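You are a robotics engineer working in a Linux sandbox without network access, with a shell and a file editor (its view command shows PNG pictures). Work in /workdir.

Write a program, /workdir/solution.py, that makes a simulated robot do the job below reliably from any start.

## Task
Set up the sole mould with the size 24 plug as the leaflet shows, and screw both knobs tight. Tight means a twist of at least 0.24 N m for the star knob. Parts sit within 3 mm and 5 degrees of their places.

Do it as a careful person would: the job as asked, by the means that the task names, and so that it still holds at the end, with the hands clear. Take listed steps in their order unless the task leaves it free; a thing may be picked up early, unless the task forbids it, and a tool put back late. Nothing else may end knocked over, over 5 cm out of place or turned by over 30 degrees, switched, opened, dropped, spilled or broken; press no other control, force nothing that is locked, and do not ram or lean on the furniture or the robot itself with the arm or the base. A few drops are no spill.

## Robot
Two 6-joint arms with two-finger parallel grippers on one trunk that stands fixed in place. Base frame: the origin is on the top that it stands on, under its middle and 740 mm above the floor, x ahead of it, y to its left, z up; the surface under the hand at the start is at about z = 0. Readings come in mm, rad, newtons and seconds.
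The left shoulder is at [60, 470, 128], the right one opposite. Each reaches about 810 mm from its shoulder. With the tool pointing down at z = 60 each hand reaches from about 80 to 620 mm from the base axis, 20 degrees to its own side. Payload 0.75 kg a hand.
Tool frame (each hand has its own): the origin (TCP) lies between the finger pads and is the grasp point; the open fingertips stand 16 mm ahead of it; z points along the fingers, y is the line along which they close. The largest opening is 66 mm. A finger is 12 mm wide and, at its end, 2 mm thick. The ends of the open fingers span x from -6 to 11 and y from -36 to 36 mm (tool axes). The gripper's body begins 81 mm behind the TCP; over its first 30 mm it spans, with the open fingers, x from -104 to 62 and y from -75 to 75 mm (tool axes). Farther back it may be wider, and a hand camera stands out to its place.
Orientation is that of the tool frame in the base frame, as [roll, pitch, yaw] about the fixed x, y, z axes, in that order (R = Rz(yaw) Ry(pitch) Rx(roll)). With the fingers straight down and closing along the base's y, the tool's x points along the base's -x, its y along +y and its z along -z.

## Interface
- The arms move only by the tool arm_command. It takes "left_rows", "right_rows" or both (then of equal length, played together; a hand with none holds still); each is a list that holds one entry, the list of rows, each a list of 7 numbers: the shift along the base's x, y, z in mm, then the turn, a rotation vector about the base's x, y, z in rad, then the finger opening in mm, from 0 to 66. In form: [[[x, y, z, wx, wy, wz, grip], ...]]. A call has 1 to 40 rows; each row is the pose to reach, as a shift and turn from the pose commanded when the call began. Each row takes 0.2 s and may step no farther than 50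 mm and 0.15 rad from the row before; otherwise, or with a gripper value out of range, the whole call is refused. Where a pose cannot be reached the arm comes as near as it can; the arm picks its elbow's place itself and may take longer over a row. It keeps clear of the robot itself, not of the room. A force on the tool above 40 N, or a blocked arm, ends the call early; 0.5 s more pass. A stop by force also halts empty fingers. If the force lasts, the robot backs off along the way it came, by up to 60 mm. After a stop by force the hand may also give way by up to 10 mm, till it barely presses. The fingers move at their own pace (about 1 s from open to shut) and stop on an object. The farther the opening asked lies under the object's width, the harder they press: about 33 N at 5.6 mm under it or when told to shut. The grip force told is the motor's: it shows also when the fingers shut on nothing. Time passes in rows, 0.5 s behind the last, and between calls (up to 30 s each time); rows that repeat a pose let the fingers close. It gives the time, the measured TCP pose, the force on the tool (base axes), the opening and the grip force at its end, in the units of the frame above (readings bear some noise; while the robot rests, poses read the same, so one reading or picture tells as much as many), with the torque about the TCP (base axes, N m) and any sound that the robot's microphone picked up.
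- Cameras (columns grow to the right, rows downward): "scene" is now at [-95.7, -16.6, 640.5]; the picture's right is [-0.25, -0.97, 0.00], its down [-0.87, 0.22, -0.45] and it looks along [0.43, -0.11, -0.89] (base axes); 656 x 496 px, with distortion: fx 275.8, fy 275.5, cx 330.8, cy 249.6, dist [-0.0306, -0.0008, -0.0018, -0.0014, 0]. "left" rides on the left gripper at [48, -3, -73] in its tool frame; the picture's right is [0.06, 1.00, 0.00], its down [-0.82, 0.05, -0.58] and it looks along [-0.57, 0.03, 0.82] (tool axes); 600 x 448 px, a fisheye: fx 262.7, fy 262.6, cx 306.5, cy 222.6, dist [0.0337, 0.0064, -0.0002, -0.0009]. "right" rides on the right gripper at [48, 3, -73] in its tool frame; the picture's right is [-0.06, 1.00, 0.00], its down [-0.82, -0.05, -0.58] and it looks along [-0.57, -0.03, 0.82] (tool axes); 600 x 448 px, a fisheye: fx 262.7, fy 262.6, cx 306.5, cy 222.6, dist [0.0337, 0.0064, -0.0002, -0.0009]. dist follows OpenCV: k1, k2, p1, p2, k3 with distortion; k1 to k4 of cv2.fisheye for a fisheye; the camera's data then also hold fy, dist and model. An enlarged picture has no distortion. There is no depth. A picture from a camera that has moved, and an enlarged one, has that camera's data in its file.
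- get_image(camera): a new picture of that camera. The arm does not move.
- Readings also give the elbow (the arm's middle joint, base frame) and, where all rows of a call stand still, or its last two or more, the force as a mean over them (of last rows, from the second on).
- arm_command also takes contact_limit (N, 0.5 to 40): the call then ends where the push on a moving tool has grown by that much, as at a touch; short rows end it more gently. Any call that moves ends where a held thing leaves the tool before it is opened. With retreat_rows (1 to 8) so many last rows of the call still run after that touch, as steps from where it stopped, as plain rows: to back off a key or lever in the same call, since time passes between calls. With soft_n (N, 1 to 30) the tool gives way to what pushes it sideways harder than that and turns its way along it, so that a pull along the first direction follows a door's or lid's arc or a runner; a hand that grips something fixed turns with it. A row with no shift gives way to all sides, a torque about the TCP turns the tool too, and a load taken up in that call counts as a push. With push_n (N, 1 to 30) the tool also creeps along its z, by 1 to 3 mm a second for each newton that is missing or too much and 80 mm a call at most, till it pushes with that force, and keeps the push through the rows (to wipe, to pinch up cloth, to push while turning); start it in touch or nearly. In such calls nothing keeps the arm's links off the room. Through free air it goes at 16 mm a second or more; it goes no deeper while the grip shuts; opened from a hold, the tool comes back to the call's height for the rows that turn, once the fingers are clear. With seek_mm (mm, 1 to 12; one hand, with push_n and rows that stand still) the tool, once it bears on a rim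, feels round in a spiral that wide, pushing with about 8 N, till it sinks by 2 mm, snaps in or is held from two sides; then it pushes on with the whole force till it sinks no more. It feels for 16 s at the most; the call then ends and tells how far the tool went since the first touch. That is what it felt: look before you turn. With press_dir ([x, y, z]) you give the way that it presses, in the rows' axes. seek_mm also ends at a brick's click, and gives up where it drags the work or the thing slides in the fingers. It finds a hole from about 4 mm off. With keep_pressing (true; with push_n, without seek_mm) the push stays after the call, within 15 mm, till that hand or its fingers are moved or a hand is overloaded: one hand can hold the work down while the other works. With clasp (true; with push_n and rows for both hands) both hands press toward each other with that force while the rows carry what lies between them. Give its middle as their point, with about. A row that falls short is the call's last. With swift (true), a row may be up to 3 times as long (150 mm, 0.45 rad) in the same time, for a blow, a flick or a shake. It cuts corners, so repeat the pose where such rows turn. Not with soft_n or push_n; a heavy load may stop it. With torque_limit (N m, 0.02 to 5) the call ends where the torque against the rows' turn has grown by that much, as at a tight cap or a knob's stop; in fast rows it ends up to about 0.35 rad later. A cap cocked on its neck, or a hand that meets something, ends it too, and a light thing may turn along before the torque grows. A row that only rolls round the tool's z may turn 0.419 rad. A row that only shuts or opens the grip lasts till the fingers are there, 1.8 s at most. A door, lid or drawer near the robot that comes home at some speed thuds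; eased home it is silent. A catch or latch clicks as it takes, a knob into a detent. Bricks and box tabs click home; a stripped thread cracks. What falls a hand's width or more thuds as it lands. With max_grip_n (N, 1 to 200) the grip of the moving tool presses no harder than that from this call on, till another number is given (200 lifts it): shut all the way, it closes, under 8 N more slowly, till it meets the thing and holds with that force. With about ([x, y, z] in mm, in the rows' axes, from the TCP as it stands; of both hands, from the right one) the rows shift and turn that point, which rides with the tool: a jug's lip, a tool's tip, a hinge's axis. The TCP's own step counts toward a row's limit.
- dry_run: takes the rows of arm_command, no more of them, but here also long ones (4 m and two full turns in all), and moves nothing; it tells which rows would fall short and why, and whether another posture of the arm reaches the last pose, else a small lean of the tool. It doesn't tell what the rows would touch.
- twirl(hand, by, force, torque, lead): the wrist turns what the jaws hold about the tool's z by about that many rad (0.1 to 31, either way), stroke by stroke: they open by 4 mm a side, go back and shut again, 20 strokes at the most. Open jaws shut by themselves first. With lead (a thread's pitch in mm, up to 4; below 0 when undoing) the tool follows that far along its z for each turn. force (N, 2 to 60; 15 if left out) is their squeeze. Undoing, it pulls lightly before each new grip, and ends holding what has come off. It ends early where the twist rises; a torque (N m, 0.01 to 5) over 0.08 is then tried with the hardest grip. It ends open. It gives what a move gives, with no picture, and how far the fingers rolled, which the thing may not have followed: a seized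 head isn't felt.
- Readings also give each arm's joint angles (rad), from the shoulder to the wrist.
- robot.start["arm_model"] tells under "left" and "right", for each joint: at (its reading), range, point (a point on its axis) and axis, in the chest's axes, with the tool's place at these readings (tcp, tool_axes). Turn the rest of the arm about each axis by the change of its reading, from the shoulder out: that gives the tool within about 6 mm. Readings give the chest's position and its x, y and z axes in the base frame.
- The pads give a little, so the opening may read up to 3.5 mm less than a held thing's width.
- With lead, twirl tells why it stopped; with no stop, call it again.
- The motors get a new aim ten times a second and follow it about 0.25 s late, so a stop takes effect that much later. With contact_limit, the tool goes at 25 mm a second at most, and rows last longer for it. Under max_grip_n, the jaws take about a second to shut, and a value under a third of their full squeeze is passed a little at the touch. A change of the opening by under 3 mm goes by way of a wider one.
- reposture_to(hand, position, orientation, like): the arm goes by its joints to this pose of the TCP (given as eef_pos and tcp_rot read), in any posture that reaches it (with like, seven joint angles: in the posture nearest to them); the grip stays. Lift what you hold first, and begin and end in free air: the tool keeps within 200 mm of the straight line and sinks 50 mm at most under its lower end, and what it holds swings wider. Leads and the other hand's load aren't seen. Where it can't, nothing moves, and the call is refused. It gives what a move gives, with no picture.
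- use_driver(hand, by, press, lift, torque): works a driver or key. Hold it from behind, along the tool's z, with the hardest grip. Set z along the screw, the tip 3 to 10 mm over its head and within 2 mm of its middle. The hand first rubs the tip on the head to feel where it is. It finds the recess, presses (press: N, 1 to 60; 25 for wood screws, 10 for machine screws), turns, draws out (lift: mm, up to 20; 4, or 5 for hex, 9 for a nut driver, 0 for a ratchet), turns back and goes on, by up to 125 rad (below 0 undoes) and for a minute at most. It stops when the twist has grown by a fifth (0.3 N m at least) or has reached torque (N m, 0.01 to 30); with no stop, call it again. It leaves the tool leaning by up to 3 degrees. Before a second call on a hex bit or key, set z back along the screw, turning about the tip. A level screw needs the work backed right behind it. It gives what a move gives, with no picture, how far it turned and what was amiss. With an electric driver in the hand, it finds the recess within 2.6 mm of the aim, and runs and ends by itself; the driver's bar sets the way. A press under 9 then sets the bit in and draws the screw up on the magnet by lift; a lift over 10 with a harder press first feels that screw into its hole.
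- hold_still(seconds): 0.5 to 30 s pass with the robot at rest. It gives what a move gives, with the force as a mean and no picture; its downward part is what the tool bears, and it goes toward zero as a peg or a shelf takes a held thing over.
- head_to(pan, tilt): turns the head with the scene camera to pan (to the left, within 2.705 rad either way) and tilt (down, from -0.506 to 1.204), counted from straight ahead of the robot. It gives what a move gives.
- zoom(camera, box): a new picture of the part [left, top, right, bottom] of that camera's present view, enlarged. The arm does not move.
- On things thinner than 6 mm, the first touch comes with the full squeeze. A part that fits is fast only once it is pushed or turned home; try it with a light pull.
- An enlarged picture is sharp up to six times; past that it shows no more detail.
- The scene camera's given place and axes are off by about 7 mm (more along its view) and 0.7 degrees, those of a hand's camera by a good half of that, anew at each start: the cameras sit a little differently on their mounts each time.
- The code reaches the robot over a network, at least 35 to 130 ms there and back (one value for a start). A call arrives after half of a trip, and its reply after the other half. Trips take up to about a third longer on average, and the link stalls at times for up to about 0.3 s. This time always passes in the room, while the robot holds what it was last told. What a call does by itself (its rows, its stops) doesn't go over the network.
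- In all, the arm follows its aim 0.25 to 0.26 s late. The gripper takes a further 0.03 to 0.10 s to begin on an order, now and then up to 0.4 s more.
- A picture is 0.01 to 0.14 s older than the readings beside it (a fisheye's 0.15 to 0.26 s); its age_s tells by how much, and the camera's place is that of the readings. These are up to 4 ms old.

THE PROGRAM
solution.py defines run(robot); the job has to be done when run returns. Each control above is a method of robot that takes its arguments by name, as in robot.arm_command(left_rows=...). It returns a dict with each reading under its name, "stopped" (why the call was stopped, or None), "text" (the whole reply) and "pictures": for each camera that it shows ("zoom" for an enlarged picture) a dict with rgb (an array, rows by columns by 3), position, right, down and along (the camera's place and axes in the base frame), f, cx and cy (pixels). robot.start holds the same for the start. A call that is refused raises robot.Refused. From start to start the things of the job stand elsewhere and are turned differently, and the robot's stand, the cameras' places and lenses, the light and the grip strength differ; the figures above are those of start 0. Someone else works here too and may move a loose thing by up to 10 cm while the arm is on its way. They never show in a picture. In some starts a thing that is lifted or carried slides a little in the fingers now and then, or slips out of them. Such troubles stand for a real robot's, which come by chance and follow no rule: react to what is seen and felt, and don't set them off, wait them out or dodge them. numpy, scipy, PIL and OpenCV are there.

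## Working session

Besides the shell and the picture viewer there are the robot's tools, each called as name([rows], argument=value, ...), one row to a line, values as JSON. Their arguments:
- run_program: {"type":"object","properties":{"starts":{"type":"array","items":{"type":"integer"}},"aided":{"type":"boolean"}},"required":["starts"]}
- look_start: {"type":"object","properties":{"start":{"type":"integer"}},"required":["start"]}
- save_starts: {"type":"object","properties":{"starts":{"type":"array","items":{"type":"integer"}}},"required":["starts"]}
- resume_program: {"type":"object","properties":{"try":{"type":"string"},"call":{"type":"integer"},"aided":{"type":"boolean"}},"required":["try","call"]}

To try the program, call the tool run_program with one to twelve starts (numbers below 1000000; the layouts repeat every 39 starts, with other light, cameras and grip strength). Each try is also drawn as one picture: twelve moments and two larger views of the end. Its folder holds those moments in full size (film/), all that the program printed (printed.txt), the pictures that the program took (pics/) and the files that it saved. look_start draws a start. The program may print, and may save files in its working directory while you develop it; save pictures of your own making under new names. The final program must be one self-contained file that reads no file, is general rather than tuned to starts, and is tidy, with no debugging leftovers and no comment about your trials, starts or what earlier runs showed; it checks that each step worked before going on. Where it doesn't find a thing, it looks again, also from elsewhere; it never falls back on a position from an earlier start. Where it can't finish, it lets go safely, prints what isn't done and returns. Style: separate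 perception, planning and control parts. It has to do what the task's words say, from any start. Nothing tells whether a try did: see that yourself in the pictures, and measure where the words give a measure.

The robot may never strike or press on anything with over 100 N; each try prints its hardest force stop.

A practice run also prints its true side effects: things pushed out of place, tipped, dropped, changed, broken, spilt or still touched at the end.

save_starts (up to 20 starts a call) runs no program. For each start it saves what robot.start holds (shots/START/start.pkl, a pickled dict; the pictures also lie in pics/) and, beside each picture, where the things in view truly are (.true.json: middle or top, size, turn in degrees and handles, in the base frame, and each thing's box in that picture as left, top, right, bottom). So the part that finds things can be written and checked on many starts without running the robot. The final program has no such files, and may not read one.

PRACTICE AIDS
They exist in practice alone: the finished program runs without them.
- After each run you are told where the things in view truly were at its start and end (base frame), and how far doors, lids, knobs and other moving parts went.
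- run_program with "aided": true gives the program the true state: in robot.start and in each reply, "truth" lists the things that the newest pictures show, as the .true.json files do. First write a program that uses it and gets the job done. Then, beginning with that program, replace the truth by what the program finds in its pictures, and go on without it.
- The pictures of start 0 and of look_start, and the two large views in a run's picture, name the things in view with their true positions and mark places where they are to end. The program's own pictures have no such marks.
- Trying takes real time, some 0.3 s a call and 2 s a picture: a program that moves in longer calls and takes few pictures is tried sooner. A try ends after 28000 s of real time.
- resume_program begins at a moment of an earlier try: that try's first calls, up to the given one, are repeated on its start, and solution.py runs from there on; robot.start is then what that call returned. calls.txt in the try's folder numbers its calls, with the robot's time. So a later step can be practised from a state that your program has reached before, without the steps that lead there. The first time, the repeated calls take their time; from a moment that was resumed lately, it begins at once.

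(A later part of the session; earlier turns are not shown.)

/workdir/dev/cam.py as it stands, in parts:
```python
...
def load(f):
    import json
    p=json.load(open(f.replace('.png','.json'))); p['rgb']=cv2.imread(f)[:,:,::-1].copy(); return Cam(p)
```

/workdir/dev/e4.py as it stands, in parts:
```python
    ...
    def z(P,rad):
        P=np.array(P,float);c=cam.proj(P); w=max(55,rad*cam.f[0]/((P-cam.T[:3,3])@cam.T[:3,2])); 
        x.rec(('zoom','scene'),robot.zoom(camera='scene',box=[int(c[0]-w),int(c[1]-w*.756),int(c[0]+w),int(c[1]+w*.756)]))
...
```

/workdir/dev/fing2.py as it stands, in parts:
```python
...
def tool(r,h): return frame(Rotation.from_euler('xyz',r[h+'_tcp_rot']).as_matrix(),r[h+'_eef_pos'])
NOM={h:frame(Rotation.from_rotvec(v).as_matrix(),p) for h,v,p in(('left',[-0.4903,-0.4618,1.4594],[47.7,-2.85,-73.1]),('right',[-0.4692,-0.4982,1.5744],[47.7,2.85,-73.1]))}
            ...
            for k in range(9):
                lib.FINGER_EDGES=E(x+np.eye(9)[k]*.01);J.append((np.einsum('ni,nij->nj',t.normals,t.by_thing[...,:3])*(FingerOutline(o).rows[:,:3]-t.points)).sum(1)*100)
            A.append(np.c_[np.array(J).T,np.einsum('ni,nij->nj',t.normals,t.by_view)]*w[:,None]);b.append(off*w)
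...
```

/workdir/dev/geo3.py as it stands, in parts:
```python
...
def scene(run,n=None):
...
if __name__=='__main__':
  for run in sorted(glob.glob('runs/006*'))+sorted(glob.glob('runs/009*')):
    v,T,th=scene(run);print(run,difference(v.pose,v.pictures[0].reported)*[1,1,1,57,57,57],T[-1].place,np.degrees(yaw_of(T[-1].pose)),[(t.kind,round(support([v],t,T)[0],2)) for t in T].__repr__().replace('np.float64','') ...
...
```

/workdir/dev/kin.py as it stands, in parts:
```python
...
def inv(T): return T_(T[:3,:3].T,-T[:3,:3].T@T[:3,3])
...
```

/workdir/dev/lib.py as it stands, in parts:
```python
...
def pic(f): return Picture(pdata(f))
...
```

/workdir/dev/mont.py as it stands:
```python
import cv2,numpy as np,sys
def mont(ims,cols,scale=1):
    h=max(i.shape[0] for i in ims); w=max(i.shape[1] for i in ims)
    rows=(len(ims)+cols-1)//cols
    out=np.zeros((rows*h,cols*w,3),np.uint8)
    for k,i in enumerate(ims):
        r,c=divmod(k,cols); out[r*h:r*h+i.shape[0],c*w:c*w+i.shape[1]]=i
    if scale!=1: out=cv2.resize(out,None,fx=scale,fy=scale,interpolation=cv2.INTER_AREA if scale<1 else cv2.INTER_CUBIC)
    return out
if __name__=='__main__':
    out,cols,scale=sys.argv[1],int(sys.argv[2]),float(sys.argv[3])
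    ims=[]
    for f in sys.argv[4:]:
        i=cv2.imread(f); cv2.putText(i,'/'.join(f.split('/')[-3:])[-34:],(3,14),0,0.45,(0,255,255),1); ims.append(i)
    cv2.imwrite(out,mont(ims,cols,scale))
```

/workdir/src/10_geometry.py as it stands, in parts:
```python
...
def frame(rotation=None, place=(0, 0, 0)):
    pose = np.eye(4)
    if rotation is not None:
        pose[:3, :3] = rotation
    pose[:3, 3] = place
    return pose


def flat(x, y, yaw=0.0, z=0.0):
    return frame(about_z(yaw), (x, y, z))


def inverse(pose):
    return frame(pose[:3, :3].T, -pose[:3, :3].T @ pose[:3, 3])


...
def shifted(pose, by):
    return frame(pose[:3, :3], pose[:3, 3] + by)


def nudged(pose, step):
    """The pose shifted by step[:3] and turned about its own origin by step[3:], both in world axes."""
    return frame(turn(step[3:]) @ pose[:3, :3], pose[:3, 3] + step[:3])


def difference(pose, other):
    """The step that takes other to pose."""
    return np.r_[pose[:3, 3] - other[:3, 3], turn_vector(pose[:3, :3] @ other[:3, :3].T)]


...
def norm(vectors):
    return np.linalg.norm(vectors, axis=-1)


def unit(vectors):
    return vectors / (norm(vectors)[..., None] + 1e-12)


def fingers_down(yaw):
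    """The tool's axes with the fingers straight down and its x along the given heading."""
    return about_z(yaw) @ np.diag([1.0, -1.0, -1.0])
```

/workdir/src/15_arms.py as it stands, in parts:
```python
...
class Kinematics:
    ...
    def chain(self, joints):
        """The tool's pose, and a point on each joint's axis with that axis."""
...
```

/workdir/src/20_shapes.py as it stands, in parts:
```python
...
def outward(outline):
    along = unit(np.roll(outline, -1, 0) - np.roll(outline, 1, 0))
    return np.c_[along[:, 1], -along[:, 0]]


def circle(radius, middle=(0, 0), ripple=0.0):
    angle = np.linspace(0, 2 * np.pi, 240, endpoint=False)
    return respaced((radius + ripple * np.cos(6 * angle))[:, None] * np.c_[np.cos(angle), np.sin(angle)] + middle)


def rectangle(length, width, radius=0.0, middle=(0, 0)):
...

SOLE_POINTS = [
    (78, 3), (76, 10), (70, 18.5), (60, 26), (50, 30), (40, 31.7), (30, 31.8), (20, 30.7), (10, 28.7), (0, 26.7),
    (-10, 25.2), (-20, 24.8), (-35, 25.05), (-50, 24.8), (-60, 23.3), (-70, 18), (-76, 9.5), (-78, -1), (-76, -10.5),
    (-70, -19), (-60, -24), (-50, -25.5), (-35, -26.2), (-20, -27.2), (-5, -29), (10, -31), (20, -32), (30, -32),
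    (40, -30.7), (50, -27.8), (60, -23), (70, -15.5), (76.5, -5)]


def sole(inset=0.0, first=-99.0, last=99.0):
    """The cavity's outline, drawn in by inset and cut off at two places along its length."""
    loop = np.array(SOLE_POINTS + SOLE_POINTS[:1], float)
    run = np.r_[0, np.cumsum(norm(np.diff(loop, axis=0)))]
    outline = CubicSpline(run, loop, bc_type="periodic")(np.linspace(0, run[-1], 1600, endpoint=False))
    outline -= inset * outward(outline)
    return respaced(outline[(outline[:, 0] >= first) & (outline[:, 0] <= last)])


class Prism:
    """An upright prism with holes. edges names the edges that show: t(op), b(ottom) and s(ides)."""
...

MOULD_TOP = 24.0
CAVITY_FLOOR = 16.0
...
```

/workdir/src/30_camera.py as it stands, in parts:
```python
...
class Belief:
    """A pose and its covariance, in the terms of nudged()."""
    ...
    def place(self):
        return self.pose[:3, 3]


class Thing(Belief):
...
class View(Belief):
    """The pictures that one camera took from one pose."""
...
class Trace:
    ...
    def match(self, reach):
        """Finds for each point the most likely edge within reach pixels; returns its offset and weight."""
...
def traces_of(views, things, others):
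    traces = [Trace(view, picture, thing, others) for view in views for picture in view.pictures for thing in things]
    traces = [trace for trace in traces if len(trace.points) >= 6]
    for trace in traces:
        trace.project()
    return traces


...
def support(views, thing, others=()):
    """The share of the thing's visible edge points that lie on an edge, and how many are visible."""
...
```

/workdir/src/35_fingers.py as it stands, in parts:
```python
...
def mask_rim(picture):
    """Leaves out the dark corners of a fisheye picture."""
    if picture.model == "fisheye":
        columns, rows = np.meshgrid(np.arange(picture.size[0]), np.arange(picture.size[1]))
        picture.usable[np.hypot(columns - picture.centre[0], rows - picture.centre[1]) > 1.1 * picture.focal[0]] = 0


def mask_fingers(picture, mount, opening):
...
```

```bash
cd /workdir; cat > src/38_calibration.py <<'E'
# ---- Where the hands truly are ----

class Calibration:
    """Learns from the hand camera's sightings how the true tool pose differs from the one that is read.

    The unknowns: an offset for each joint, the sag of shoulder, elbow and wrist, the place and turn of
    the arm's foot, the lengths of the links, and a small shift and turn of the tool.
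    """

    SPREAD = np.array([0.02, 0.015, 0.02, 0.06, 0.06, 0.05] + [0.015, 0.015, 0.01] + [10, 10, 1.5, 0.003, 0.003, 0.015]
                      + [1.5, 1.5, 1.5, 1.5] + [0.7, 0.3, 0.7, 0.005, 0.005, 0.005])
    PLAY = np.array([0.0015, 0.001, 0.0015, 0.003, 0.003, 0.004])

    def __init__(self, arm):
        self.arm = arm
        self.values = np.zeros(len(self.SPREAD))
        self.cov = np.diag(self.SPREAD ** 2)
        self.sightings = []

    def model(self, joints):
        """The true tool pose, its derivative by the unknowns and that by the joints."""
        pose, points, axes = self.arm.chain(joints)
        masses = ((points[1] + points[2]) / 2, (points[2] + points[3]) / 2, points[3] + 100 * pose[:3, 2])
        loads = [sum(axes[k] @ np.cross(mass - points[k], -UP) for mass in masses[first:]) / scale
                 for k, first, scale in ((1, 0, 1000), (2, 1, 450), (4, 2, 100))]
        sag = np.eye(6)[:, [1, 2, 4]] * loads
        pose, points, axes = self.arm.chain(joints + self.values[:6] + sag @ self.values[6:9])
        by_joints = np.r_[np.cross(axes, pose[:3, 3] - points).T, axes.T]
        foot = np.eye(6)
        foot[:3, 3:] = np.cross(np.eye(3), pose[:3, 3] - self.arm.shoulder).T
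        links = np.zeros((6, 4))
        links[:3] = np.array([unit(points[2] - points[1]), axes[3], axes[1], pose[:3, 2]]).T
        rigid = np.c_[foot, links, np.kron(np.eye(2), pose[:3, :3])]
        return nudged(pose, rigid @ self.values[9:]), np.c_[by_joints, by_joints @ sag, rigid], by_joints

    def believe(self, joints):
        pose, slope, by_joints = self.model(joints)
        return Belief(pose, slope @ self.cov @ slope.T + (by_joints * self.PLAY ** 2) @ by_joints.T)

    def learn(self, joints, seen):
        self.sightings = self.sightings[-39:] + [(joints, seen)]
        for _ in range(2):
            matrix, vector = np.diag(self.SPREAD ** -2.0), -self.values / self.SPREAD ** 2
            for joints, seen in self.sightings:
                pose, slope, by_joints = self.model(joints)
                miss = difference(seen.pose, pose)
                information = np.linalg.inv(2 * seen.cov + (by_joints * self.PLAY ** 2) @ by_joints.T)
                if seen is not self.sightings[-1][1]:
                    information /= 1 + miss @ information @ miss / 30
                matrix += slope.T @ information @ slope
                vector += slope.T @ information @ miss
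            self.cov = np.linalg.inv(matrix)
            self.values += self.cov @ vector


def moved_by(belief, offset):
    """The belief about a frame that rides on the given one."""
    pose = belief.pose @ offset
    lever = np.eye(6)
    lever[:3, 3:] = np.cross(np.eye(3), pose[:3, 3] - belief.place).T
    return Belief(pose, lever @ belief.cov @ lever.T)


E
cat > dev/hand3.py <<'E'
from lib import *
from fing2 import NOM
cv2.setNumThreads(1)
old=pickle.load(open('tmp/hand1.pkl','rb'));out=[]
for run in ('runs/009_start24','runs/009_start7'):
    start=pickle.load(open('shots/'+run.split('start')[1]+'/start.pkl','rb'))
    _,th=pickle.load(open(run+'/scene.pkl','rb'));fs=sorted(glob.glob(run+'/pics/*.png'))
    if '24' in run: th=[t for t in th if t[0]!='top']
    for h in NOM:
        K=Kinematics(start,h);C=Calibration(K);idx=[k for k,f in enumerate(fs) if f.endswith(h+'.png')][1:]
        for r,hh,n,q,read,cam,cov,M_,f,f2,o,tot in old:
            if (r,hh)==(run,h) and tot>.68: C.learn(q,moved_by(Belief(cam,cov),inverse(M_)));M=M_
        C2=Calibration(K);print(run,h)
        for n,i in enumerate(idx):
            if n in(1,2,3): continue
            o=65.9;ps=[pic(fs[i]),pic(fs[i+1])]
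            for p in ps: mask_rim(p);mask_fingers(p,M,o)
            read=ps[0].reported@inverse(NOM[h]);T=[Thing(k,p) for k,p in th];q=K.joints(read)
            b=moved_by(C.believe(q),M);v=View(ps[:1],b.pose,b.cov*9+np.diag([2,2,2,.01,.01,.01])**2);c0=v.cov
            fit([v],T,reaches=(6,4,3,2));v.pictures=ps;v.cov=c0;fit([v],T,reaches=(3,2,1.5,1.5))
            sup=[(t.kind,*support([View(ps[:1],v.pose)],t,T)) for t in T];tot=sum(a*b for _,a,b in sup)/sum(b for _,a,b in sup)
            seen=moved_by(v,inverse(M));d=difference(seen.pose,C2.believe(q).pose);C2.learn(q,seen)
            print(n,d*[1,1,1,57,57,57],'%.2f'%tot,np.sqrt(np.diag(seen.cov))[:3]);out.append((run,h,n,q,read,v.pose,v.cov,M,fs[i],fs[i+1],o,tot))
        print(C2.values*np.where(C2.SPREAD<.1,1000,1));print('res',np.std([difference(s.pose,C2.believe(q).pose) for q,s in C2.sightings],0)*[1,1,1,57,57,57])
pickle.dump(out,open('tmp/hand3.pkl','wb'))
E
export OMP_NUM_THREADS=1 OPENBLAS_NUM_THREADS=1; time python3 dev/hand3.py
```

```text
runs/009_start24 left
0 [ 6.44 10.51 -0.49  2.39  2.33 -1.32] 0.79 [0.13 0.11 0.09]
4 [-0.27  0.3  -0.16 -0.02  0.    0.03] 0.78 [0.12 0.13 0.12]
5 [-0.72  5.29 -1.9   0.39  0.31 -0.35] 0.64 [0.1  0.25 0.15]
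6 [ 0.86  0.91 -0.24 -0.13  0.55  0.12] 0.76 [0.14 0.12 0.1 ]
7 [ 0.99 -0.54  0.07  0.01  0.34 -0.29] 0.62 [0.1  0.15 0.11]
8 [ 1.7   0.11 -1.15 -0.13  0.37 -0.1 ] 0.78 [0.21 0.17 0.14]
9 [ 0.06 -0.32  0.95 -0.06 -0.43 -0.24] 0.64 [0.24 0.23 0.12]
10 [-0.76  1.41 -1.51 -0.05 -0.42  0.1 ] 0.69 [0.09 0.14 0.14]
11 [ 0.76 -0.05 -0.77  0.07  0.01  0.08] 0.82 [0.16 0.16 0.14]
12 [-1.43  2.05 -1.41  0.07 -0.32  0.02] 0.90 [0.12 0.14 0.14]
13 [ 5.19 11.35 -1.93 -0.02  0.04  0.02] 0.83 [0.11 0.14 0.17]
14 [-0.36  0.88 -0.25  0.12  0.13  0.  ] 0.81 [0.11 0.14 0.15]
15 [-1.31  0.72  1.21 -0.59  0.04  0.04] 0.79 [0.07 0.07 0.08]
16 [-0.1  -0.79 -0.01 -0.19 -0.3  -0.05] 0.85 [0.2  0.31 0.11]
17 [ 1.47 -0.89 -0.16  0.22 -0.21 -0.04] 0.82 [0.14 0.18 0.11]
18 [ 0.44  0.45  0.43 -0.01  0.03 -0.08] 0.77 [0.13 0.08 0.1 ]
[ -7.88   1.44   2.62  16.91  58.56 -28.86  -1.08  -3.75  -0.9   11.13  -2.45   0.97   1.33   4.37   4.44  -0.87   1.78  -0.65  -0.74   0.79   0.04  -0.16   3.98  -0.28
   0.29]
res [0.8  1.19 0.45 0.14 0.19 0.15]
runs/009_start24 right
0 [ 0.49  5.14 -3.72 -1.22 -5.38  1.85] 0.74 [0.1  0.08 0.08]
4 [ 0.39  0.23 -0.17  0.05  0.04  0.01] 0.76 [0.1 0.1 0.1]
5 [ 2.72  1.84 -0.4  -0.58 -0.27 -0.19] 0.74 [0.14 0.2  0.12]
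6 [ 0.28 -0.04 -0.6  -0.18  0.02  0.07] 0.81 [0.13 0.17 0.1 ]
7 [ 0.44 -0.81  0.78  0.24 -0.09 -0.04] 0.80 [0.23 0.22 0.12]
8 [-0.93 -0.95  0.23  0.05 -0.58  0.05] 0.79 [0.14 0.15 0.11]
9 [ 0.17  0.88  0.35  0.1   0.19 -0.07] 0.68 [0.17 0.17 0.12]
10 [ 0.57 -0.21 -0.14  0.36  0.39 -0.06] 0.72 [0.14 0.2  0.12]
11 [ 0.66  0.9  -0.21 -0.11  0.25 -0.01] 0.70 [0.14 0.12 0.1 ]
12 [ 0.36 -0.55 -0.54 -0.05  0.01  0.02] 0.77 [0.1  0.09 0.14]
13 [ 0.23  1.29  1.81 -0.34 -0.07  0.1 ] 0.61 [0.2  0.08 0.23]
14 [ 0.23 -0.84  4.69  0.73 -1.46 -0.12] 0.83 [0.75 1.2  0.98]
15 [-0.27  0.69 -0.07 -0.05 -0.04  0.03] 0.72 [0.12 0.08 0.1 ]
16 [ 1.12  0.23 -0.74 -0.21  0.47 -0.05] 0.73 [0.27 0.13 0.16]
17 [-3.65 -2.99  0.1   1.31 -2.   -0.06] 0.79 [0.9  0.54 0.42]
18 [ 0.67 -2.08  1.84  1.45  0.16 -0.44] 0.87 [0.74 0.62 0.5 ]
[ 17.35   0.26   0.13 -94.07 -32.19  -0.36   0.25   6.73  -1.27  -2.69   4.2   -0.7   -2.96  -0.81   9.76   0.01  -1.05   1.28  -0.8    1.14   0.24  -0.17  -1.23   1.75
  -0.  ]
res [0.99 0.86 1.22 0.51 0.61 0.13]
runs/009_start7 left
0 [ 5.23  3.89  0.2   2.27  0.58 -0.15] 0.71 [0.11 0.15 0.11]
4 [ 0.2   0.13  0.12  0.01 -0.04  0.01] 0.71 [0.1  0.16 0.12]
5 [-0.75 -1.55 -0.74 -0.41  0.19  0.26] 0.80 [0.09 0.08 0.11]
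6 [ 0.54  0.5   0.76 -0.2   0.32 -0.14] 0.80 [0.2  0.16 0.1 ]
[  3.35  -2.8   -8.18 -11.52  41.15   9.33   9.36  -5.34   0.14   8.43  -1.12   0.28   0.01   1.14  -1.89   0.53   0.27   0.3    0.52   0.61  -0.04   0.11   0.92   2.1
  -0.09]
res [0.14 0.24 0.22 0.08 0.13 0.1 ]
runs/009_start7 right
0 [ 3.15 -0.17 -3.29  0.01  1.27  1.09] 0.82 [0.16 0.14 0.12]
4 [-0.6  -0.65  0.07  0.15 -0.14 -0.12] 0.81 [0.13 0.12 0.13]
5 [ 0.72 -1.45  0.83 -0.36  0.07  0.32] 0.82 [0.14 0.13 0.11]
6 [-0.96  0.32 -0.73 -0.15 -0.27 -0.01] 0.75 [0.21 0.15 0.13]
7 [ 0.37 -0.69 -0.72  0.13  0.18 -0.01] 0.82 [0.1  0.1  0.12]
8 [-0.06 -0.72 -0.02  0.06  0.21  0.2 ] 0.76 [0.09 0.09 0.09]
9 [ 0.3  -0.01  0.68 -0.13 -0.    0.14] 0.84 [0.12 0.08 0.09]
10 [ 0.43  0.67 -0.02 -0.03  0.16 -0.05] 0.80 [0.14 0.08 0.13]
11 [ 0.52  0.39  0.17 -0.28  0.35  0.09] 0.81 [0.19 0.12 0.09]
12 [-0.8  -1.51 -1.   -0.04 -0.28  0.18] 0.88 [0.09 0.06 0.07]
13 [-0.15 -0.04 -0.08  0.14 -0.3   0.02] 0.82 [0.09 0.1  0.12]
14 [-1.48  1.42  0.85 -0.21  0.38 -0.03] 0.93 [0.17 0.14 0.08]
15 [-1.65  0.42 -0.62  0.22 -0.01  0.03] 0.90 [0.13 0.25 0.13]
16 [-0.61  0.4  -0.29 -0.5  -0.58  0.05] 0.80 [0.17 0.08 0.08]
17 [-2.15  0.17  0.3  -0.03 -0.96  0.06] 0.73 [0.2  0.06 0.1 ]
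18 [ 0.19 -0.69 -0.33 -0.09 -0.04  0.09] 0.80 [0.11 0.1  0.12]
19 [ 0.85 -0.56 -0.49 -0.12 -0.04  0.06] 0.82 [0.05 0.04 0.09]
[ -6.3    3.71   3.84  19.56   0.89 -26.52   1.77   0.96  -5.45   2.94  -1.08   0.6   -0.05   0.29  -3.54   0.36   0.04   1.71  -0.79   0.72   0.08  -0.17  -2.58   1.4
  -0.27]
res [0.66 0.32 0.36 0.15 0.31 0.1 ]
real	0m19.292s
user	0m18.651s
sys	0m0.253s
```

```bash
cd /workdir; cat > dev/shape.py <<'E'
from lib import *
import lib
from scipy.spatial import cKDTree
from geo3 import scene
cv2.setNumThreads(1)
P0=dict(mL=230,mW=144,mT=24,mF=16,cav=0,pr0=6,pr1=8,sr=4,sT=60,sTr=3.2,px=86,py=37,hI=.7,hC=-31.3,hT=16,tI=.7,tC=11.3,tT=16,wI=.7,w0=-30.3,w1=10.3,wT=16,hx=-11.6,hy=.2,hr=9.7,plr=9,plT=16,
 L=210,W=110,cr=6,rT=14,h0=6.8,h1=8.8,pT=10,nL=60,nW=12,bL=68,bW=20,bT=43,kr=16.6,kk=1.4,kB=11,kT=27,ku=12)
S0=np.array(SOLE_POINTS,float);SN=outward(S0)
for i in range(len(S0)): P0['s%d'%i]=0
if os.path.exists('tmp/shape.pkl'): P0.update(pickle.load(open('tmp/shape.pkl','rb')))
class LP(Prism):
    def __init__(s,outline,bottom,top,holes=(),edges="tbs",hole_edges="tb"):
        s.bottom,s.top=bottom,top;s.loops=[(outline,outward(outline),edges)]+[(h,-outward(h),hole_edges) for h in holes]
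def build(p,Prism=Prism):
    p=type('o',(),p);lib.SOLE_POINTS=[tuple(a) for a in S0+SN*np.array([getattr(p,'s%d'%i) for i in range(len(S0))])[:,None]]
    PO=((-p.px,-p.py),(p.px,p.py));H=[circle(p.h0,PO[0]),circle(p.h1,PO[1])]
    return {"mould":[Prism(rectangle(p.mL,p.mW),p.mF,p.mT,[sole(p.cav)],edges="t"),Prism(rectangle(p.mL,p.mW),0,p.mF,edges="b"),Prism(circle(p.pr0,PO[0]),p.mT,44,edges="bs"),Prism(circle(p.pr1,PO[1]),p.mT,44,edges="bs"),
      Prism(circle(p.sr,PO[0]),51,p.sT-1,edges="s"),Prism(circle(p.sr,PO[1]),51,p.sT-1,edges="s"),Prism(circle(p.sTr,PO[0]),p.sT-1,p.sT,edges="t"),Prism(circle(p.sTr,PO[1]),p.sT-1,p.sT,edges="t")],
    "heel":[Prism(sole(p.hI,last=p.hC)-[-54.3,0],0,p.hT)],"toe":[Prism(sole(p.tI,first=p.tC)-[44.3,0],0,p.tT)],
    "waist":[Prism(sole(p.wI,p.w0,p.w1)-[-10,0],0,p.wT,[circle(p.hr,(p.hx+10,p.hy))])],"plug":[Prism(circle(p.plr),0,p.plT)],
    "ring":[Prism(rectangle(p.L,p.W,p.cr),0,p.rT,[sole()]+H)],
    "top":[Prism(rectangle(p.L,p.W,p.cr),0,p.pT,H,hole_edges="t"),Prism(rectangle(p.nL,p.nW,1),p.pT,35,edges="bs"),Prism(rectangle(p.bL,p.bW,2),35,p.bT,edges="t")],
    "knob":[Prism(circle(p.kr,ripple=p.kk),p.kB,p.kT),Prism(circle(p.ku),0,p.kB,edges="bs")]}
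groups=[]
for run in sorted(glob.glob('runs/006*'))+sorted(glob.glob('runs/009*')):
    pose,th=pickle.load(open(run+'/scene.pkl','rb'));fs=sorted(glob.glob(run+'/pics/*.png'));k=[i for i,f in enumerate(fs) if 'scene' in f][1];zs=[]
    for f in fs[k+1:]:
        if 'zoom' not in f: break
        zs.append(pic(f))
    T=[Thing(k,p) for k,p in th];V=[View(zs,pose)];V[0].skip=()
    for r,h,n,q,read,cam,cov,M,f,f2,o,tot in pickle.load(open('tmp/hand3.pkl','rb')):
        if r==run and tot>.7:
            ps=[pic(f),pic(f2)]
            for p in ps: mask_rim(p);mask_fingers(p,M,o)
            V.append(View(ps,cam));V[-1].skip=('top',) if '24' in run else ()
    for t in T: t.p0=t.pose
    groups.append((V,T))
names=list(P0);n=len(names);P=dict(P0)
for it,reach in enumerate((5,4,3,2,1.5)):
    SH=build(P);pert=[build({**P,k:P[k]+(.5 if k in('hC','tC','w0','w1') else .1)},LP) for k in names];D={}
    for kind,sh in SH.items():
        rows=[]
        for i,pr in enumerate(sh):
            for j,(loop,nrm,ed) in enumerate(pr.loops):
                dn=np.zeros((len(loop),n));dt=np.zeros(n);db=np.zeros(n)
                for m,S in enumerate(pert):
                    e=.5 if names[m] in('hC','tC','w0','w1') else .1;o=S[kind][i];l2,n2,_=o.loops[j];dt[m]=(o.top-pr.top)/e;db[m]=(o.bottom-pr.bottom)/e
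                    if l2.shape!=loop.shape or abs(l2-loop).max()>1e-9:
                        k=cKDTree(l2).query(loop)[1];dn[:,m]=np.clip(((l2[k]-loop)*(nrm+n2[k])/2).sum(1)/e,-1.5,1.5)
                rows.append((pr,loop,nrm,cKDTree(loop),dn,dt,db))
        D[kind]=rows
    H=np.zeros((n,n));g=np.zeros(n);back=[];rs=[]
    for V,T in groups:
        for t in T: t.shape=SH[t.kind]
        items=V+T;N=n+6*len(items);A=np.zeros((N,N));b=np.zeros(N)
        for vi,v in enumerate(V):
            for tr in traces_of([v],[t for t in T if t.kind not in v.skip],T):
                off,w=tr.match(reach);w=w*tr.weights/(1+(off/(.4*reach))**2)/.3;rs+=list(off[w>.3])
                s=np.einsum('ni,nij->nj',tr.normals,tr.by_thing[...,:3])@tr.thing.pose[:3,:3];J=np.zeros((len(off),n))
                for pr,loop,nrm,tree,dn,dt,db in D[tr.thing.kind]:
                    d,k=tree.query(tr.points[:,:2]);z=tr.points[:,2];m=(d<1e-6)&(z>=pr.bottom)&(z<=pr.top)
                    J[m]=(s[m,:2]*nrm[k[m]]).sum(1)[:,None]*dn[k[m]]+s[m,2:]*((z[m]==pr.top)[:,None]*dt+(z[m]==pr.bottom)[:,None]*db)
                J=np.c_[J,np.einsum('ni,nij->nj',tr.normals,tr.by_view),np.einsum('ni,nij->nj',tr.normals,tr.by_thing)];ti=len(V)+T.index(tr.thing)
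                ix=np.r_[:n,n+6*vi:n+6*vi+6,n+6*ti:n+6*ti+6];A[np.ix_(ix,ix)]+=J.T@(w[:,None]*J);b[ix]+=J.T@(w*off)
        for i,t in enumerate(items):
            sp=np.array([5,5,5,.05,.05,.05]) if i<len(V) else np.array([2 if t.kind=='mould' else .4]*2+[1e-3,1e-5,1e-5,.01]);ix=np.r_[n+6*i:n+6*i+6];A[ix,ix]+=sp**-2
            if i>=len(V): b[ix]+=difference(t.p0,t.pose)*sp**-2
        K=np.linalg.inv(A[n:,n:]);H+=A[:n,:n]-A[:n,n:]@K@A[n:,:n];g+=b[:n]-A[:n,n:]@K@b[n:];back.append((items,K,b[n:],A[n:,:n]))
    dx=np.linalg.solve(H+np.eye(n)*4,g)
    for k,d in zip(names,dx): P[k]+=d
    for items,K,b,A in back:
        d=K@(b-A@dx)
        for i,t in enumerate(items): t.pose=nudged(t.pose,d[6*i:6*i+6])
    print(it,np.median(np.abs(rs)),flush=True)
print(' '.join('%s=%.2f'%(k,v) for k,v in P.items()));pickle.dump(P,open('tmp/shape.pkl','wb'))
build(P);print([(round(float(a),1),round(float(b),1)) for a,b in lib.SOLE_POINTS])
for (V,T),run in zip(groups,sorted(glob.glob('runs/006*'))+sorted(glob.glob('runs/009*'))):
    pickle.dump((V[0].pose,[(t.kind,t.pose) for t in T]),open(run+'/scene.pkl','wb'));print(T[-1].place)
E
export OMP_NUM_THREADS=1 OPENBLAS_NUM_THREADS=1; time python3 dev/shape.py; python3 dev/shape.py
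```

```text
0 0.45732078328728676
1 0.2197979986667633
2 0.2091883420944214
3 0.1990295574069023
4 0.1929897516965866
mL=229.98 mW=143.95 mT=25.47 mF=17.71 cav=0.18 pr0=5.91 pr1=7.96 sr=3.91 sT=59.75 sTr=2.99 px=85.97 py=36.96 hI=0.89 hC=-30.72 hT=15.67 tI=0.84 tC=10.92 tT=15.71 wI=1.00 w0=-28.82 w1=12.09 wT=15.73 hx=-9.41 hy=-1.08 hr=9.45 plr=8.78 plT=15.30 L=209.95 W=110.09 cr=6.30 rT=13.82 h0=6.73 h1=8.71 pT=10.16 nL=59.97 nW=12.16 bL=66.40 bW=19.78 bT=42.08 kr=16.75 kk=1.30 kB=12.87 kT=26.47 ku=12.15 s0=-0.05 s1=0.81 s2=0.84 s3=0.06 s4=-0.39 s5=-0.54 s6=-0.40 s7=-0.21 s8=-0.13 s9=-0.32 s10=-0.18 s11=-0.09 s12=-0.10 s13=-0.07 s14=-0.13 s15=0.35 s16=0.31 s17=-0.11 s18=-0.06 s19=-0.35 s20=-0.43 s21=-0.25 s22=-0.18 s23=-0.03 s24=0.17 s25=0.33 s26=0.17 s27=-0.03 s28=-0.17 s29=-0.01 s30=0.31 s31=0.19 s32=0.02
[(78.0, 3.0), (76.7, 10.4), (70.6, 19.1), (60.0, 26.1), (49.9, 29.6), (40.0, 31.2), (30.0, 31.4), (20.0, 30.5), (10.0, 28.6), (0.1, 26.4), (-10.0, 25.0), (-20.0, 24.7), (-35.0, 24.9), (-50.0, 24.7), (-60.0, 23.2), (-70.2, 18.3), (-76.3, 9.6), (-77.9, -1.0), (-75.9, -10.5), (-69.8, -18.7), (-59.9, -23.6), (-50.0, -25.3), (-35.0, -26.0), (-20.0, -27.2), (-5.0, -29.2), (10.0, -31.3), (20.0, -32.2), (30.0, -32.0), (40.0, -30.5), (50.0, -27.8), (60.2, -23.3), (70.1, -15.6), (76.5, -5.0)]
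[364.73 -70.15   0.  ]
[314.96 -19.74   0.  ]
[365.24 -70.13  -0.  ]
[314.84 -20.22   0.  ]
[364.86  30.27   0.  ]
0 0.34437306225299835
1 0.2412053793668747
2 0.21285516768693924
3 0.19815369695425034
4 0.1882544606924057
mL=230.00 mW=143.96 mT=25.48 mF=17.72 cav=0.17 pr0=5.91 pr1=7.96 sr=3.89 sT=59.76 sTr=2.99 px=85.98 py=36.96 hI=0.87 hC=-30.82 hT=15.68 tI=0.83 tC=11.00 tT=15.69 wI=1.03 w0=-28.28 w1=12.82 wT=15.70 hx=-8.82 hy=-1.09 hr=9.45 plr=8.78 plT=15.30 L=209.96 W=110.11 cr=6.38 rT=13.83 h0=6.74 h1=8.71 pT=10.21 nL=59.93 nW=12.20 bL=66.63 bW=20.08 bT=41.69 kr=16.75 kk=1.30 kB=12.88 kT=26.49 ku=12.14 s0=-0.06 s1=0.79 s2=0.83 s3=0.04 s4=-0.41 s5=-0.56 s6=-0.42 s7=-0.24 s8=-0.17 s9=-0.37 s10=-0.19 s11=-0.09 s12=-0.14 s13=-0.08 s14=-0.14 s15=0.34 s16=0.30 s17=-0.12 s18=-0.07 s19=-0.36 s20=-0.45 s21=-0.26 s22=-0.18 s23=-0.04 s24=0.15 s25=0.33 s26=0.18 s27=-0.04 s28=-0.18 s29=-0.03 s30=0.29 s31=0.16 s32=-0.01
[(77.9, 3.0), (76.7, 10.4), (70.6, 19.1), (60.0, 26.0), (49.9, 29.6), (40.0, 31.1), (30.0, 31.4), (20.0, 30.5), (10.0, 28.5), (0.1, 26.3), (-10.0, 25.0), (-20.0, 24.7), (-35.0, 24.9), (-50.0, 24.7), (-60.0, 23.2), (-70.2, 18.3), (-76.3, 9.6), (-77.9, -1.0), (-75.9, -10.5), (-69.8, -18.7), (-59.9, -23.6), (-50.0, -25.2), (-35.0, -26.0), (-20.0, -27.2), (-5.0, -29.1), (10.0, -31.3), (20.0, -32.2), (30.0, -32.0), (40.0, -30.5), (50.0, -27.8), (60.2, -23.2), (70.1, -15.6), (76.5, -5.0)]
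[364.68 -70.17   0.  ]
[314.9 -19.7   0. ]
[365.3  -70.09  -0.  ]
[314.85 -20.28   0.  ]
[364.8   30.31   0.  ]
real	0m36.780s
user	0m34.720s
sys	0m1.349s
```

```bash
cd /workdir; sed -i 's/-\[-54.3,0\]/-[-54.1,-.65]/; s/-\[44.3,0\]/-[44.1,-.4]/; s/-\[-10,0\]/-[-9.9,-1.4]/; s/(p.hx+10,p.hy)/(p.hx+9.9,p.hy+1.4)/' dev/shape.py
python3 - <<'E'
import pickle
P=pickle.load(open('tmp/shape.pkl','rb'));P.update(w0=-30.4,w1=10.6,hx=-11,hy=-1.2,wI=.85);pickle.dump(P,open('tmp/shape.pkl','wb'))
E
export OMP_NUM_THREADS=1 OPENBLAS_NUM_THREADS=1; python3 dev/shape.py >/dev/null;  python3 dev/shape.py | tail -8
```

```text
4 0.19237090647220612
mL=230.12 mW=144.04 mT=25.49 mF=17.73 cav=0.16 pr0=5.91 pr1=7.96 sr=3.89 sT=59.78 sTr=2.99 px=86.02 py=36.98 hI=0.87 hC=-30.76 hT=15.68 tI=0.81 tC=10.96 tT=15.70 wI=1.11 w0=-27.71 w1=13.32 wT=15.71 hx=-8.22 hy=-1.10 hr=9.46 plr=8.78 plT=15.30 L=210.06 W=110.16 cr=6.34 rT=13.83 h0=6.74 h1=8.72 pT=10.23 nL=59.96 nW=12.21 bL=66.79 bW=20.27 bT=41.60 kr=16.76 kk=1.31 kB=12.88 kT=26.49 ku=12.15 s0=-0.03 s1=0.81 s2=0.83 s3=0.04 s4=-0.41 s5=-0.56 s6=-0.42 s7=-0.24 s8=-0.17 s9=-0.37 s10=-0.17 s11=-0.06 s12=-0.12 s13=-0.07 s14=-0.13 s15=0.37 s16=0.34 s17=-0.09 s18=-0.04 s19=-0.33 s20=-0.43 s21=-0.25 s22=-0.17 s23=-0.03 s24=0.17 s25=0.33 s26=0.18 s27=-0.03 s28=-0.16 s29=0.00 s30=0.33 s31=0.20 s32=0.04
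[(78.0, 3.0), (76.7, 10.4), (70.6, 19.1), (60.0, 26.0), (49.9, 29.6), (39.9, 31.1), (30.0, 31.4), (20.0, 30.5), (10.0, 28.5), (0.1, 26.3), (-10.0, 25.0), (-20.0, 24.7), (-35.0, 24.9), (-50.0, 24.7), (-60.0, 23.2), (-70.2, 18.3), (-76.3, 9.6), (-77.9, -1.0), (-76.0, -10.5), (-69.8, -18.7), (-59.9, -23.6), (-50.0, -25.3), (-35.0, -26.0), (-20.0, -27.2), (-5.0, -29.2), (10.0, -31.3), (20.0, -32.2), (30.0, -32.0), (40.0, -30.5), (50.0, -27.8), (60.2, -23.3), (70.2, -15.6), (76.5, -5.0)]
[364.83 -70.23   0.  ]
[314.79 -19.77  -0.  ]
[365.3  -69.86  -0.  ]
[314.97 -20.22   0.  ]
[364.78  30.18   0.  ]
```

```bash
cd /workdir; python3 - <<'E'
s=open('src/20_shapes.py').read()
a=s.index('SOLE_POINTS =');b=s.index('\n\ndef sole')
s=s[:a]+'''SOLE_POINTS = [
    (78.0, 3.0), (76.7, 10.4), (70.6, 19.1), (60.0, 26.0), (49.9, 29.6), (39.9, 31.1), (30.0, 31.4), (20.0, 30.5),
    (10.0, 28.5), (0.1, 26.3), (-10.0, 25.0), (-20.0, 24.7), (-35.0, 24.9), (-50.0, 24.7), (-60.0, 23.2),
    (-70.2, 18.3), (-76.3, 9.6), (-77.9, -1.0), (-76.0, -10.5), (-69.8, -18.7), (-59.9, -23.6), (-50.0, -25.3),
    (-35.0, -26.0), (-20.0, -27.2), (-5.0, -29.2), (10.0, -31.3), (20.0, -32.2), (30.0, -32.0), (40.0, -30.5),
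    (50.0, -27.8), (60.2, -23.3), (70.2, -15.6), (76.5, -5.0)]
'''+s[b:]
a=s.index('MOULD_TOP =')
s=s[:a]+'''MOULD_TOP = 25.6
CAVITY_FLOOR = 17.8
INSERT_HEIGHT = 15.7
RING_THICKNESS = 13.9
TOP_THICKNESS = 10.1
PLATES_TOP = MOULD_TOP + RING_THICKNESS + TOP_THICKNESS
STUD_TOP = 59.8
POSTS = ((-86.0, -37.0), (86.0, 37.0))
PLUG_IN_WAIST = (-1.0, 0.1)
PLATE_HOLES = [circle(6.75, POSTS[0]), circle(8.75, POSTS[1])]

# Where each part's frame lies in the mould's frame when the part is in its place.
SEATS = {
    "heel": flat(-54.0, -0.65, z=CAVITY_FLOOR),
    "toe": flat(44.1, -0.4, z=CAVITY_FLOOR),
    "waist": flat(-9.9, -1.3, z=CAVITY_FLOOR),
    "plug": flat(-10.9, -1.2, z=CAVITY_FLOOR),
    "ring": flat(0, 0, z=MOULD_TOP),
    "top": flat(0, 0, z=MOULD_TOP + RING_THICKNESS),
}

SHAPES = {
    "mould": [Prism(rectangle(230, 144), CAVITY_FLOOR, MOULD_TOP, [sole(0.15)], edges="t"),
              Prism(rectangle(230, 144), 0, CAVITY_FLOOR, edges="b"),
              Prism(circle(5.9, POSTS[0]), MOULD_TOP, 46, edges="bs"),
              Prism(circle(7.95, POSTS[1]), MOULD_TOP, 46, edges="bs"),
              Prism(circle(3.9, POSTS[0]), 50, STUD_TOP - 1, edges="s"),
              Prism(circle(3.9, POSTS[1]), 50, STUD_TOP - 1, edges="s"),
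              Prism(circle(3.0, POSTS[0]), STUD_TOP - 1, STUD_TOP, edges="t"),
              Prism(circle(3.0, POSTS[1]), STUD_TOP - 1, STUD_TOP, edges="t")],
    "heel": [Prism(sole(0.87, last=-30.7) - (-54.0, -0.65), 0, INSERT_HEIGHT)],
    "toe": [Prism(sole(0.81, first=10.9) - (44.1, -0.4), 0, INSERT_HEIGHT)],
    "waist": [Prism(sole(1.11, -27.75, 13.35) - (-7.2, -1.2), 0, INSERT_HEIGHT, [circle(9.46, PLUG_IN_WAIST)])],
    "plug": [Prism(circle(8.8), 0, 15.4)],
    "ring": [Prism(rectangle(210, 110, 6.3), 0, RING_THICKNESS, [sole()] + PLATE_HOLES)],
    "top": [Prism(rectangle(210, 110, 6.3), 0, TOP_THICKNESS, PLATE_HOLES, hole_edges="t"),
            Prism(rectangle(60, 12.2, 1), TOP_THICKNESS, 35, edges="bs"),
            Prism(rectangle(68, 21, 2), 35, 42, edges="")],
    "knob": [Prism(circle(16.76, ripple=1.31), 12.9, 26.5), Prism(circle(12.15), 0, 12.9, edges="bs")],
}


'''
open('src/20_shapes.py','w').write(s)
E
cat > src/70_hand.py <<'E'
# ======================================================================================================
# Control
# ======================================================================================================

OPEN = 66.0


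class Hand:
    """Moves one arm to true poses, making up for its calibration and for the friction in its joints."""

    FRICTION = np.array([0.003, 0.013, 0.005, 0.0025, 0.002, 0.004])

    def __init__(self, robot, side):
        self.robot, self.side = robot, side
        self.arm = Kinematics(robot.start, side)
        self.calibration = Calibration(self.arm)
        self.grip = OPEN
        self.lead = np.zeros(6)
        self.remainder = np.zeros(6)
        self.take(robot.start)

    def take(self, reply):
        side = self.side
        self.reply = reply
        self.read = frame(Rotation.from_euler("xyz", reply[side + "_tcp_rot"]).as_matrix(), reply[side + "_eef_pos"])
        self.joints = self.arm.joints(self.read)
        self.opening = reply[side + "_gripper_width"]
        self.force = np.array(reply[side + "_force"])
        return reply

    @property
    def pose(self):
        return nudged(self.calibration.model(self.joints)[0], self.remainder)

    def joints_for(self, pose):
        """The joint readings at which the tool truly has this pose."""
        wanted, asked = nudged(pose, -self.remainder), pose
        for _ in range(4):
            joints = self.arm.joints(asked)
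            asked = nudged(asked, difference(wanted, self.calibration.model(joints)[0]))
        return self.arm.joints(asked)

    def rows(self, path, start, pace):
        """Batches of rows that lead the command from start through a list of joint angles."""
        poses, before = [], start
        for joints in path:
            probes = [self.arm.pose(before + (joints - before) * k / 8) for k in range(9)]
            steps = np.array([difference(b, a) for a, b in zip(probes, probes[1:])])
            count = int(np.ceil(8 * max(norm(steps[:, :3]).max() / pace, norm(steps[:, 3:]).max() / 0.14, 0.1)))
            poses += [self.arm.pose(before + (joints - before) * (k + 1) / count) for k in range(count)]
            before = joints
        origin, batches = self.arm.pose(start), [[]]
        for previous, pose in zip([origin] + poses, poses):
            if len(batches[-1]) == 40 or norm(difference(pose, origin)[3:]) > 2.8:
                origin = previous
                batches.append([])
            batches[-1].append([*map(float, difference(pose, origin)), float(self.grip)])
        return batches

    def send(self, rows, **options):
        return self.take(self.robot.arm_command(**{self.side + "_rows": [rows]}, **options))

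    def follow(self, path, pace=40.0, **options):
        """Leads the joints through a list of angles; tells whether nothing stopped them."""
        command, lead, before, commands = self.joints + self.lead, self.lead, self.joints, []
        for joints in path:
            share = np.clip((joints - before) / 0.003, -1, 1)
            lead = lead + share ** 2 * (np.sign(share) * self.FRICTION - lead)
            commands.append(joints + lead)
            before = joints
        for rows in self.rows(commands, command, pace):
            if self.send(rows, **options)["stopped"]:
                self.lead = np.zeros(6)
                return False
        self.lead = np.clip(commands[-1] - self.joints, -1.2 * self.FRICTION, 1.2 * self.FRICTION)
        return True


E
cat > dev/build.sh <<'E'
#!/bin/bash
cd /workdir; cat src/*.py $@ > solution.py
E
chmod +x dev/build.sh
cat > dev/t1.py <<'E'
import pickle
def run(robot):
    rng=np.random.default_rng(0);out=[]
    for side,P in (('right',[340,-60,110]),('left',[250,300,100])):
        h=Hand(robot,side);B=frame(fingers_down(np.pi*.7),P);h.follow([h.joints_for(B)])
        for k in range(24):
            T=shifted(B,np.r_[rng.normal(0,4,2),0])
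            if k%3==0: h.follow([h.joints_for(shifted(T,[0,0,40]))])
            for it in range(4):
                q=h.joints_for(T);q0=h.joints;l0=h.lead;h.follow([q],pace=20);out.append((side,k,it,q0,l0,q,h.joints,difference(h.pose,T),h.force))
    pickle.dump(out,open('o.pkl','wb'))
E
dev/build.sh dev/t1.py
```

```text
(no output)
```

run_program(starts=[6], aided=true)

```text
start 6: the program ran to its end; ended at 176 s after 210 calls; force stops 0; side effects: none; picture: runs/010_start6/film.png
truly, at the start (base frame, mm): heel insert middle [202.0, 101.0, 8.0], turned 41.0 degrees; waist insert middle [184.0, 257.0, 8.0], turned 178.0 degrees; toe insert middle [230.0, 522.0, 8.0], turned 175.0 degrees; size plug middle [87.0, -358.0, 8.0], turned 14.0 degrees; ring plate middle [459.0, 413.0, 7.0], turned 34.0 degrees; top plate middle [438.0, -311.0, 22.0], turned 105.0 degrees; star knob middle [180.0, -74.0, 14.0], turned 43.0 degrees; star knob middle [393.0, -137.0, 14.0], turned -104.0 degrees; sealed wax tin middle [595.0, -370.0, 30.0], turned -78.0 degrees; size plug middle [260.0, -310.0, 8.0], turned -90.0 degrees; size plug middle [205.0, -280.0, 8.0], turned -90.0 degrees
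truly, at the end (base frame, mm): heel insert middle [202.0, 101.0, 8.0], turned 41.0 degrees; waist insert middle [184.0, 257.0, 8.0], turned 178.0 degrees; toe insert middle [230.0, 522.0, 8.0], turned 175.0 degrees; size plug middle [87.0, -358.0, 8.0], turned 14.0 degrees; ring plate middle [459.0, 413.0, 7.0], turned 34.0 degrees; top plate middle [438.0, -311.0, 22.0], turned 105.0 degrees; star knob middle [180.0, -74.0, 14.0], turned 43.0 degrees; star knob middle [393.0, -137.0, 14.0], turned -104.0 degrees; mould leaflet middle [584.0, 30.0, 133.0], turned -90.0 degrees; size plug middle [205.0, -280.0, 8.0], turned -90.0 degrees; size plug middle [260.0, -310.0, 8.0], turned -90.0 degrees; sealed wax tin middle [595.0, -370.0, 30.0], turned -78.0 degrees
```

```bash
cd /workdir; d=$(ls -d runs/* | tail -1); cat > dev/t1a.py <<'E'
import sys,pickle,numpy as np
np.set_printoptions(precision=1,suppress=True,linewidth=200)
o=pickle.load(open(sys.argv[1]+'/o.pkl','rb'))
for side in('right','left'):
  for big in(True,False):
    for it in range(4):
        D=np.array([r[7] for r in o if r[0]==side and r[2]==it and (r[1]%3==0)==big]);J=np.array([r[6]-r[5] for r in o if r[0]==side and r[2]==it and (r[1]%3==0)==big])
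        print(side,big,it,np.sqrt((D**2).mean(0))*[1,1,1,57,57,57],np.sqrt((J**2).mean(0))*1000)
for r in o[12:28]: print(r[1],r[2],'want',(r[5]-r[3])*1000,'got',(r[6]-r[3])*1000,'lead',r[4]*1000)
E
python3 dev/t1a.py $d
```

```text
right True 0 [0.7 1.7 3.3 0.4 0.3 0.2] [ 2.2  7.7 11.3  2.1  7.6  3. ]
right True 1 [1.1 0.8 1.2 0.2 0.1 0.1] [1.6 2.8 6.7 1.  5.  2.1]
right True 2 [1.1 1.  1.8 0.3 0.2 0.2] [1.7 2.8 6.1 1.2 5.1 3.4]
right True 3 [1.1 0.8 1.7 0.2 0.2 0.2] [1.3 2.9 8.2 1.4 5.5 2.3]
right False 0 [1.2 1.3 1.2 0.2 0.1 0.1] [2.  5.3 9.6 2.1 5.8 2.4]
right False 1 [1.  0.7 1.  0.2 0.2 0.1] [1.6 2.  4.2 2.3 4.  2.4]
right False 2 [0.7 0.6 0.8 0.1 0.1 0.1] [1.3 1.9 4.2 1.8 3.3 2.5]
right False 3 [0.8 0.7 0.4 0.2 0.2 0.2] [1.4 2.2 3.9 2.5 4.  3.1]
left True 0 [1.4 0.5 1.7 0.2 0.2 0.2] [3.8 3.  4.7 2.7 8.3 5.8]
left True 1 [0.8 0.6 0.5 0.2 0.1 0.2] [2.6 3.1 2.5 1.6 2.7 4.7]
left True 2 [0.5 0.3 1.2 0.3 0.3 0.1] [1.8 5.3 2.9 1.5 4.3 3.5]
left True 3 [0.9 0.6 0.7 0.1 0.1 0.2] [2.  2.7 4.6 1.6 4.  3.9]
left False 0 [1.9 1.2 2.6 0.4 0.4 0.2] [3.6 5.6 6.6 2.7 2.1 5.8]
left False 1 [0.8 0.8 0.8 0.1 0.2 0.2] [2.9 3.3 2.9 1.5 2.3 4.7]
left False 2 [0.9 0.8 1.4 0.2 0.2 0.2] [2.9 3.1 3.2 1.2 2.3 5.4]
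left False 3 [0.7 0.6 1.2 0.2 0.2 0.2] [1.8 4.6 2.3 1.9 2.6 4.7]
3 0 want [   2.9    8.2  116.3    4.3 -124.4    0.7] got [   4.2    6.9  112.2    3.8 -120.4    4.2] lead [-0.1  7.2  1.1  1.6  1.9 -3.3]
3 1 want [-1.3  1.3  4.2  0.5 -4.  -3.5] got [ 0.6  3.3  4.2 -0.  -7.5  0.6] lead [ 1.5 14.3  6.   3.  -2.4 -4.8]
3 2 want [-1.9 -2.  -0.   0.5  3.5 -4.1] got [ -1.3  -0.1   7.9   1.7  -2.9 -12.6] lead [-1.2 12.1  5.   3.   1.5 -4.8]
3 3 want [-0.5 -1.9 -7.9 -1.2  6.4  8.5] got [-0.8 -1.5  0.9 -0.2  6.   6.2] lead [-2.5 -0.6 -3.   1.8  2.4  4.5]
4 0 want [  3.5 -45.3  66.5  -1.  -30.    5.6] got [  3.8 -42.7  55.1   0.4 -23.4   5.7] lead [-2.2 -5.9 -6.   0.2  2.4  4.8]
4 1 want [-0.3 -2.6 11.4 -1.4 -6.6 -0.2] got [  2.3  -5.1  18.6  -1.  -13.2   0.5] lead [  2.7 -15.6   6.   -1.5  -2.4   3.8]
4 2 want [-2.6  2.5 -7.2 -0.4  6.6 -0.6] got [-0.5  0.2 -3.3 -4.6  8.2  4.4] lead [  0.1 -11.2  -2.2  -2.1   2.4   3.2]
4 3 want [-2.1  2.3 -3.9  4.2 -1.6 -5. ] got [-0.1  0.3 -1.6 -0.3  0.3 -0.1] lead [-3.6  8.3 -6.   2.1  0.4 -2.1]
5 0 want [  3.5  18.8 -30.3   4.6   9.3   0.5] got [  4.   15.3 -25.2   2.3  10.1  -3.5] lead [-3.6 13.2 -6.   3.  -2.3 -4.8]
5 1 want [-0.5  3.5 -5.1  2.3 -0.9  4. ] got [-0.2  0.4 -0.4  8.8 -5.5  0.3] lead [ 2.5 15.6 -6.   3.   1.1 -0.5]
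5 2 want [-0.3  3.  -4.8 -6.5  4.6  3.7] got [ 0.7 -0.3 -0.3 -5.5  0.3  7.7] lead [ 2.  15.6 -6.  -3.   2.4  4.8]
5 3 want [-1.1  3.3 -4.5 -1.   4.3 -4. ] got [ -0.9   1.9  -3.1   3.    3.6 -11.4] lead [ 0.9 15.6 -6.  -3.   2.4  0. ]
6 0 want [   3.5   13.3  112.7    3.4 -125.5    1.2] got [   4.9    6.7  103.3    2.8 -119.7    3.8] lead [  3.6 -15.6   3.3   0.9  -1.    4.8]
6 1 want [-1.4  6.6  9.3  0.6 -5.9 -2.7] got [ 0.   2.8 12.2  0.  -6.5 -1. ] lead [ 1.6 15.6  6.   3.  -2.4  2. ]
6 2 want [-1.4  3.8 -2.9  0.6  0.6 -1.7] got [ 0.7  2.8 -1.3  1.9 -2.2 -1.6] lead [-0.9 15.6  2.1  3.  -1.4 -4.4]
6 3 want [-2.1  1.  -1.6 -1.3  2.8 -0. ] got [-2.6  1.6  1.1 -0.8  1.  -2.4] lead [-3.6 14.  -6.   1.6  1.6 -4.3]
```

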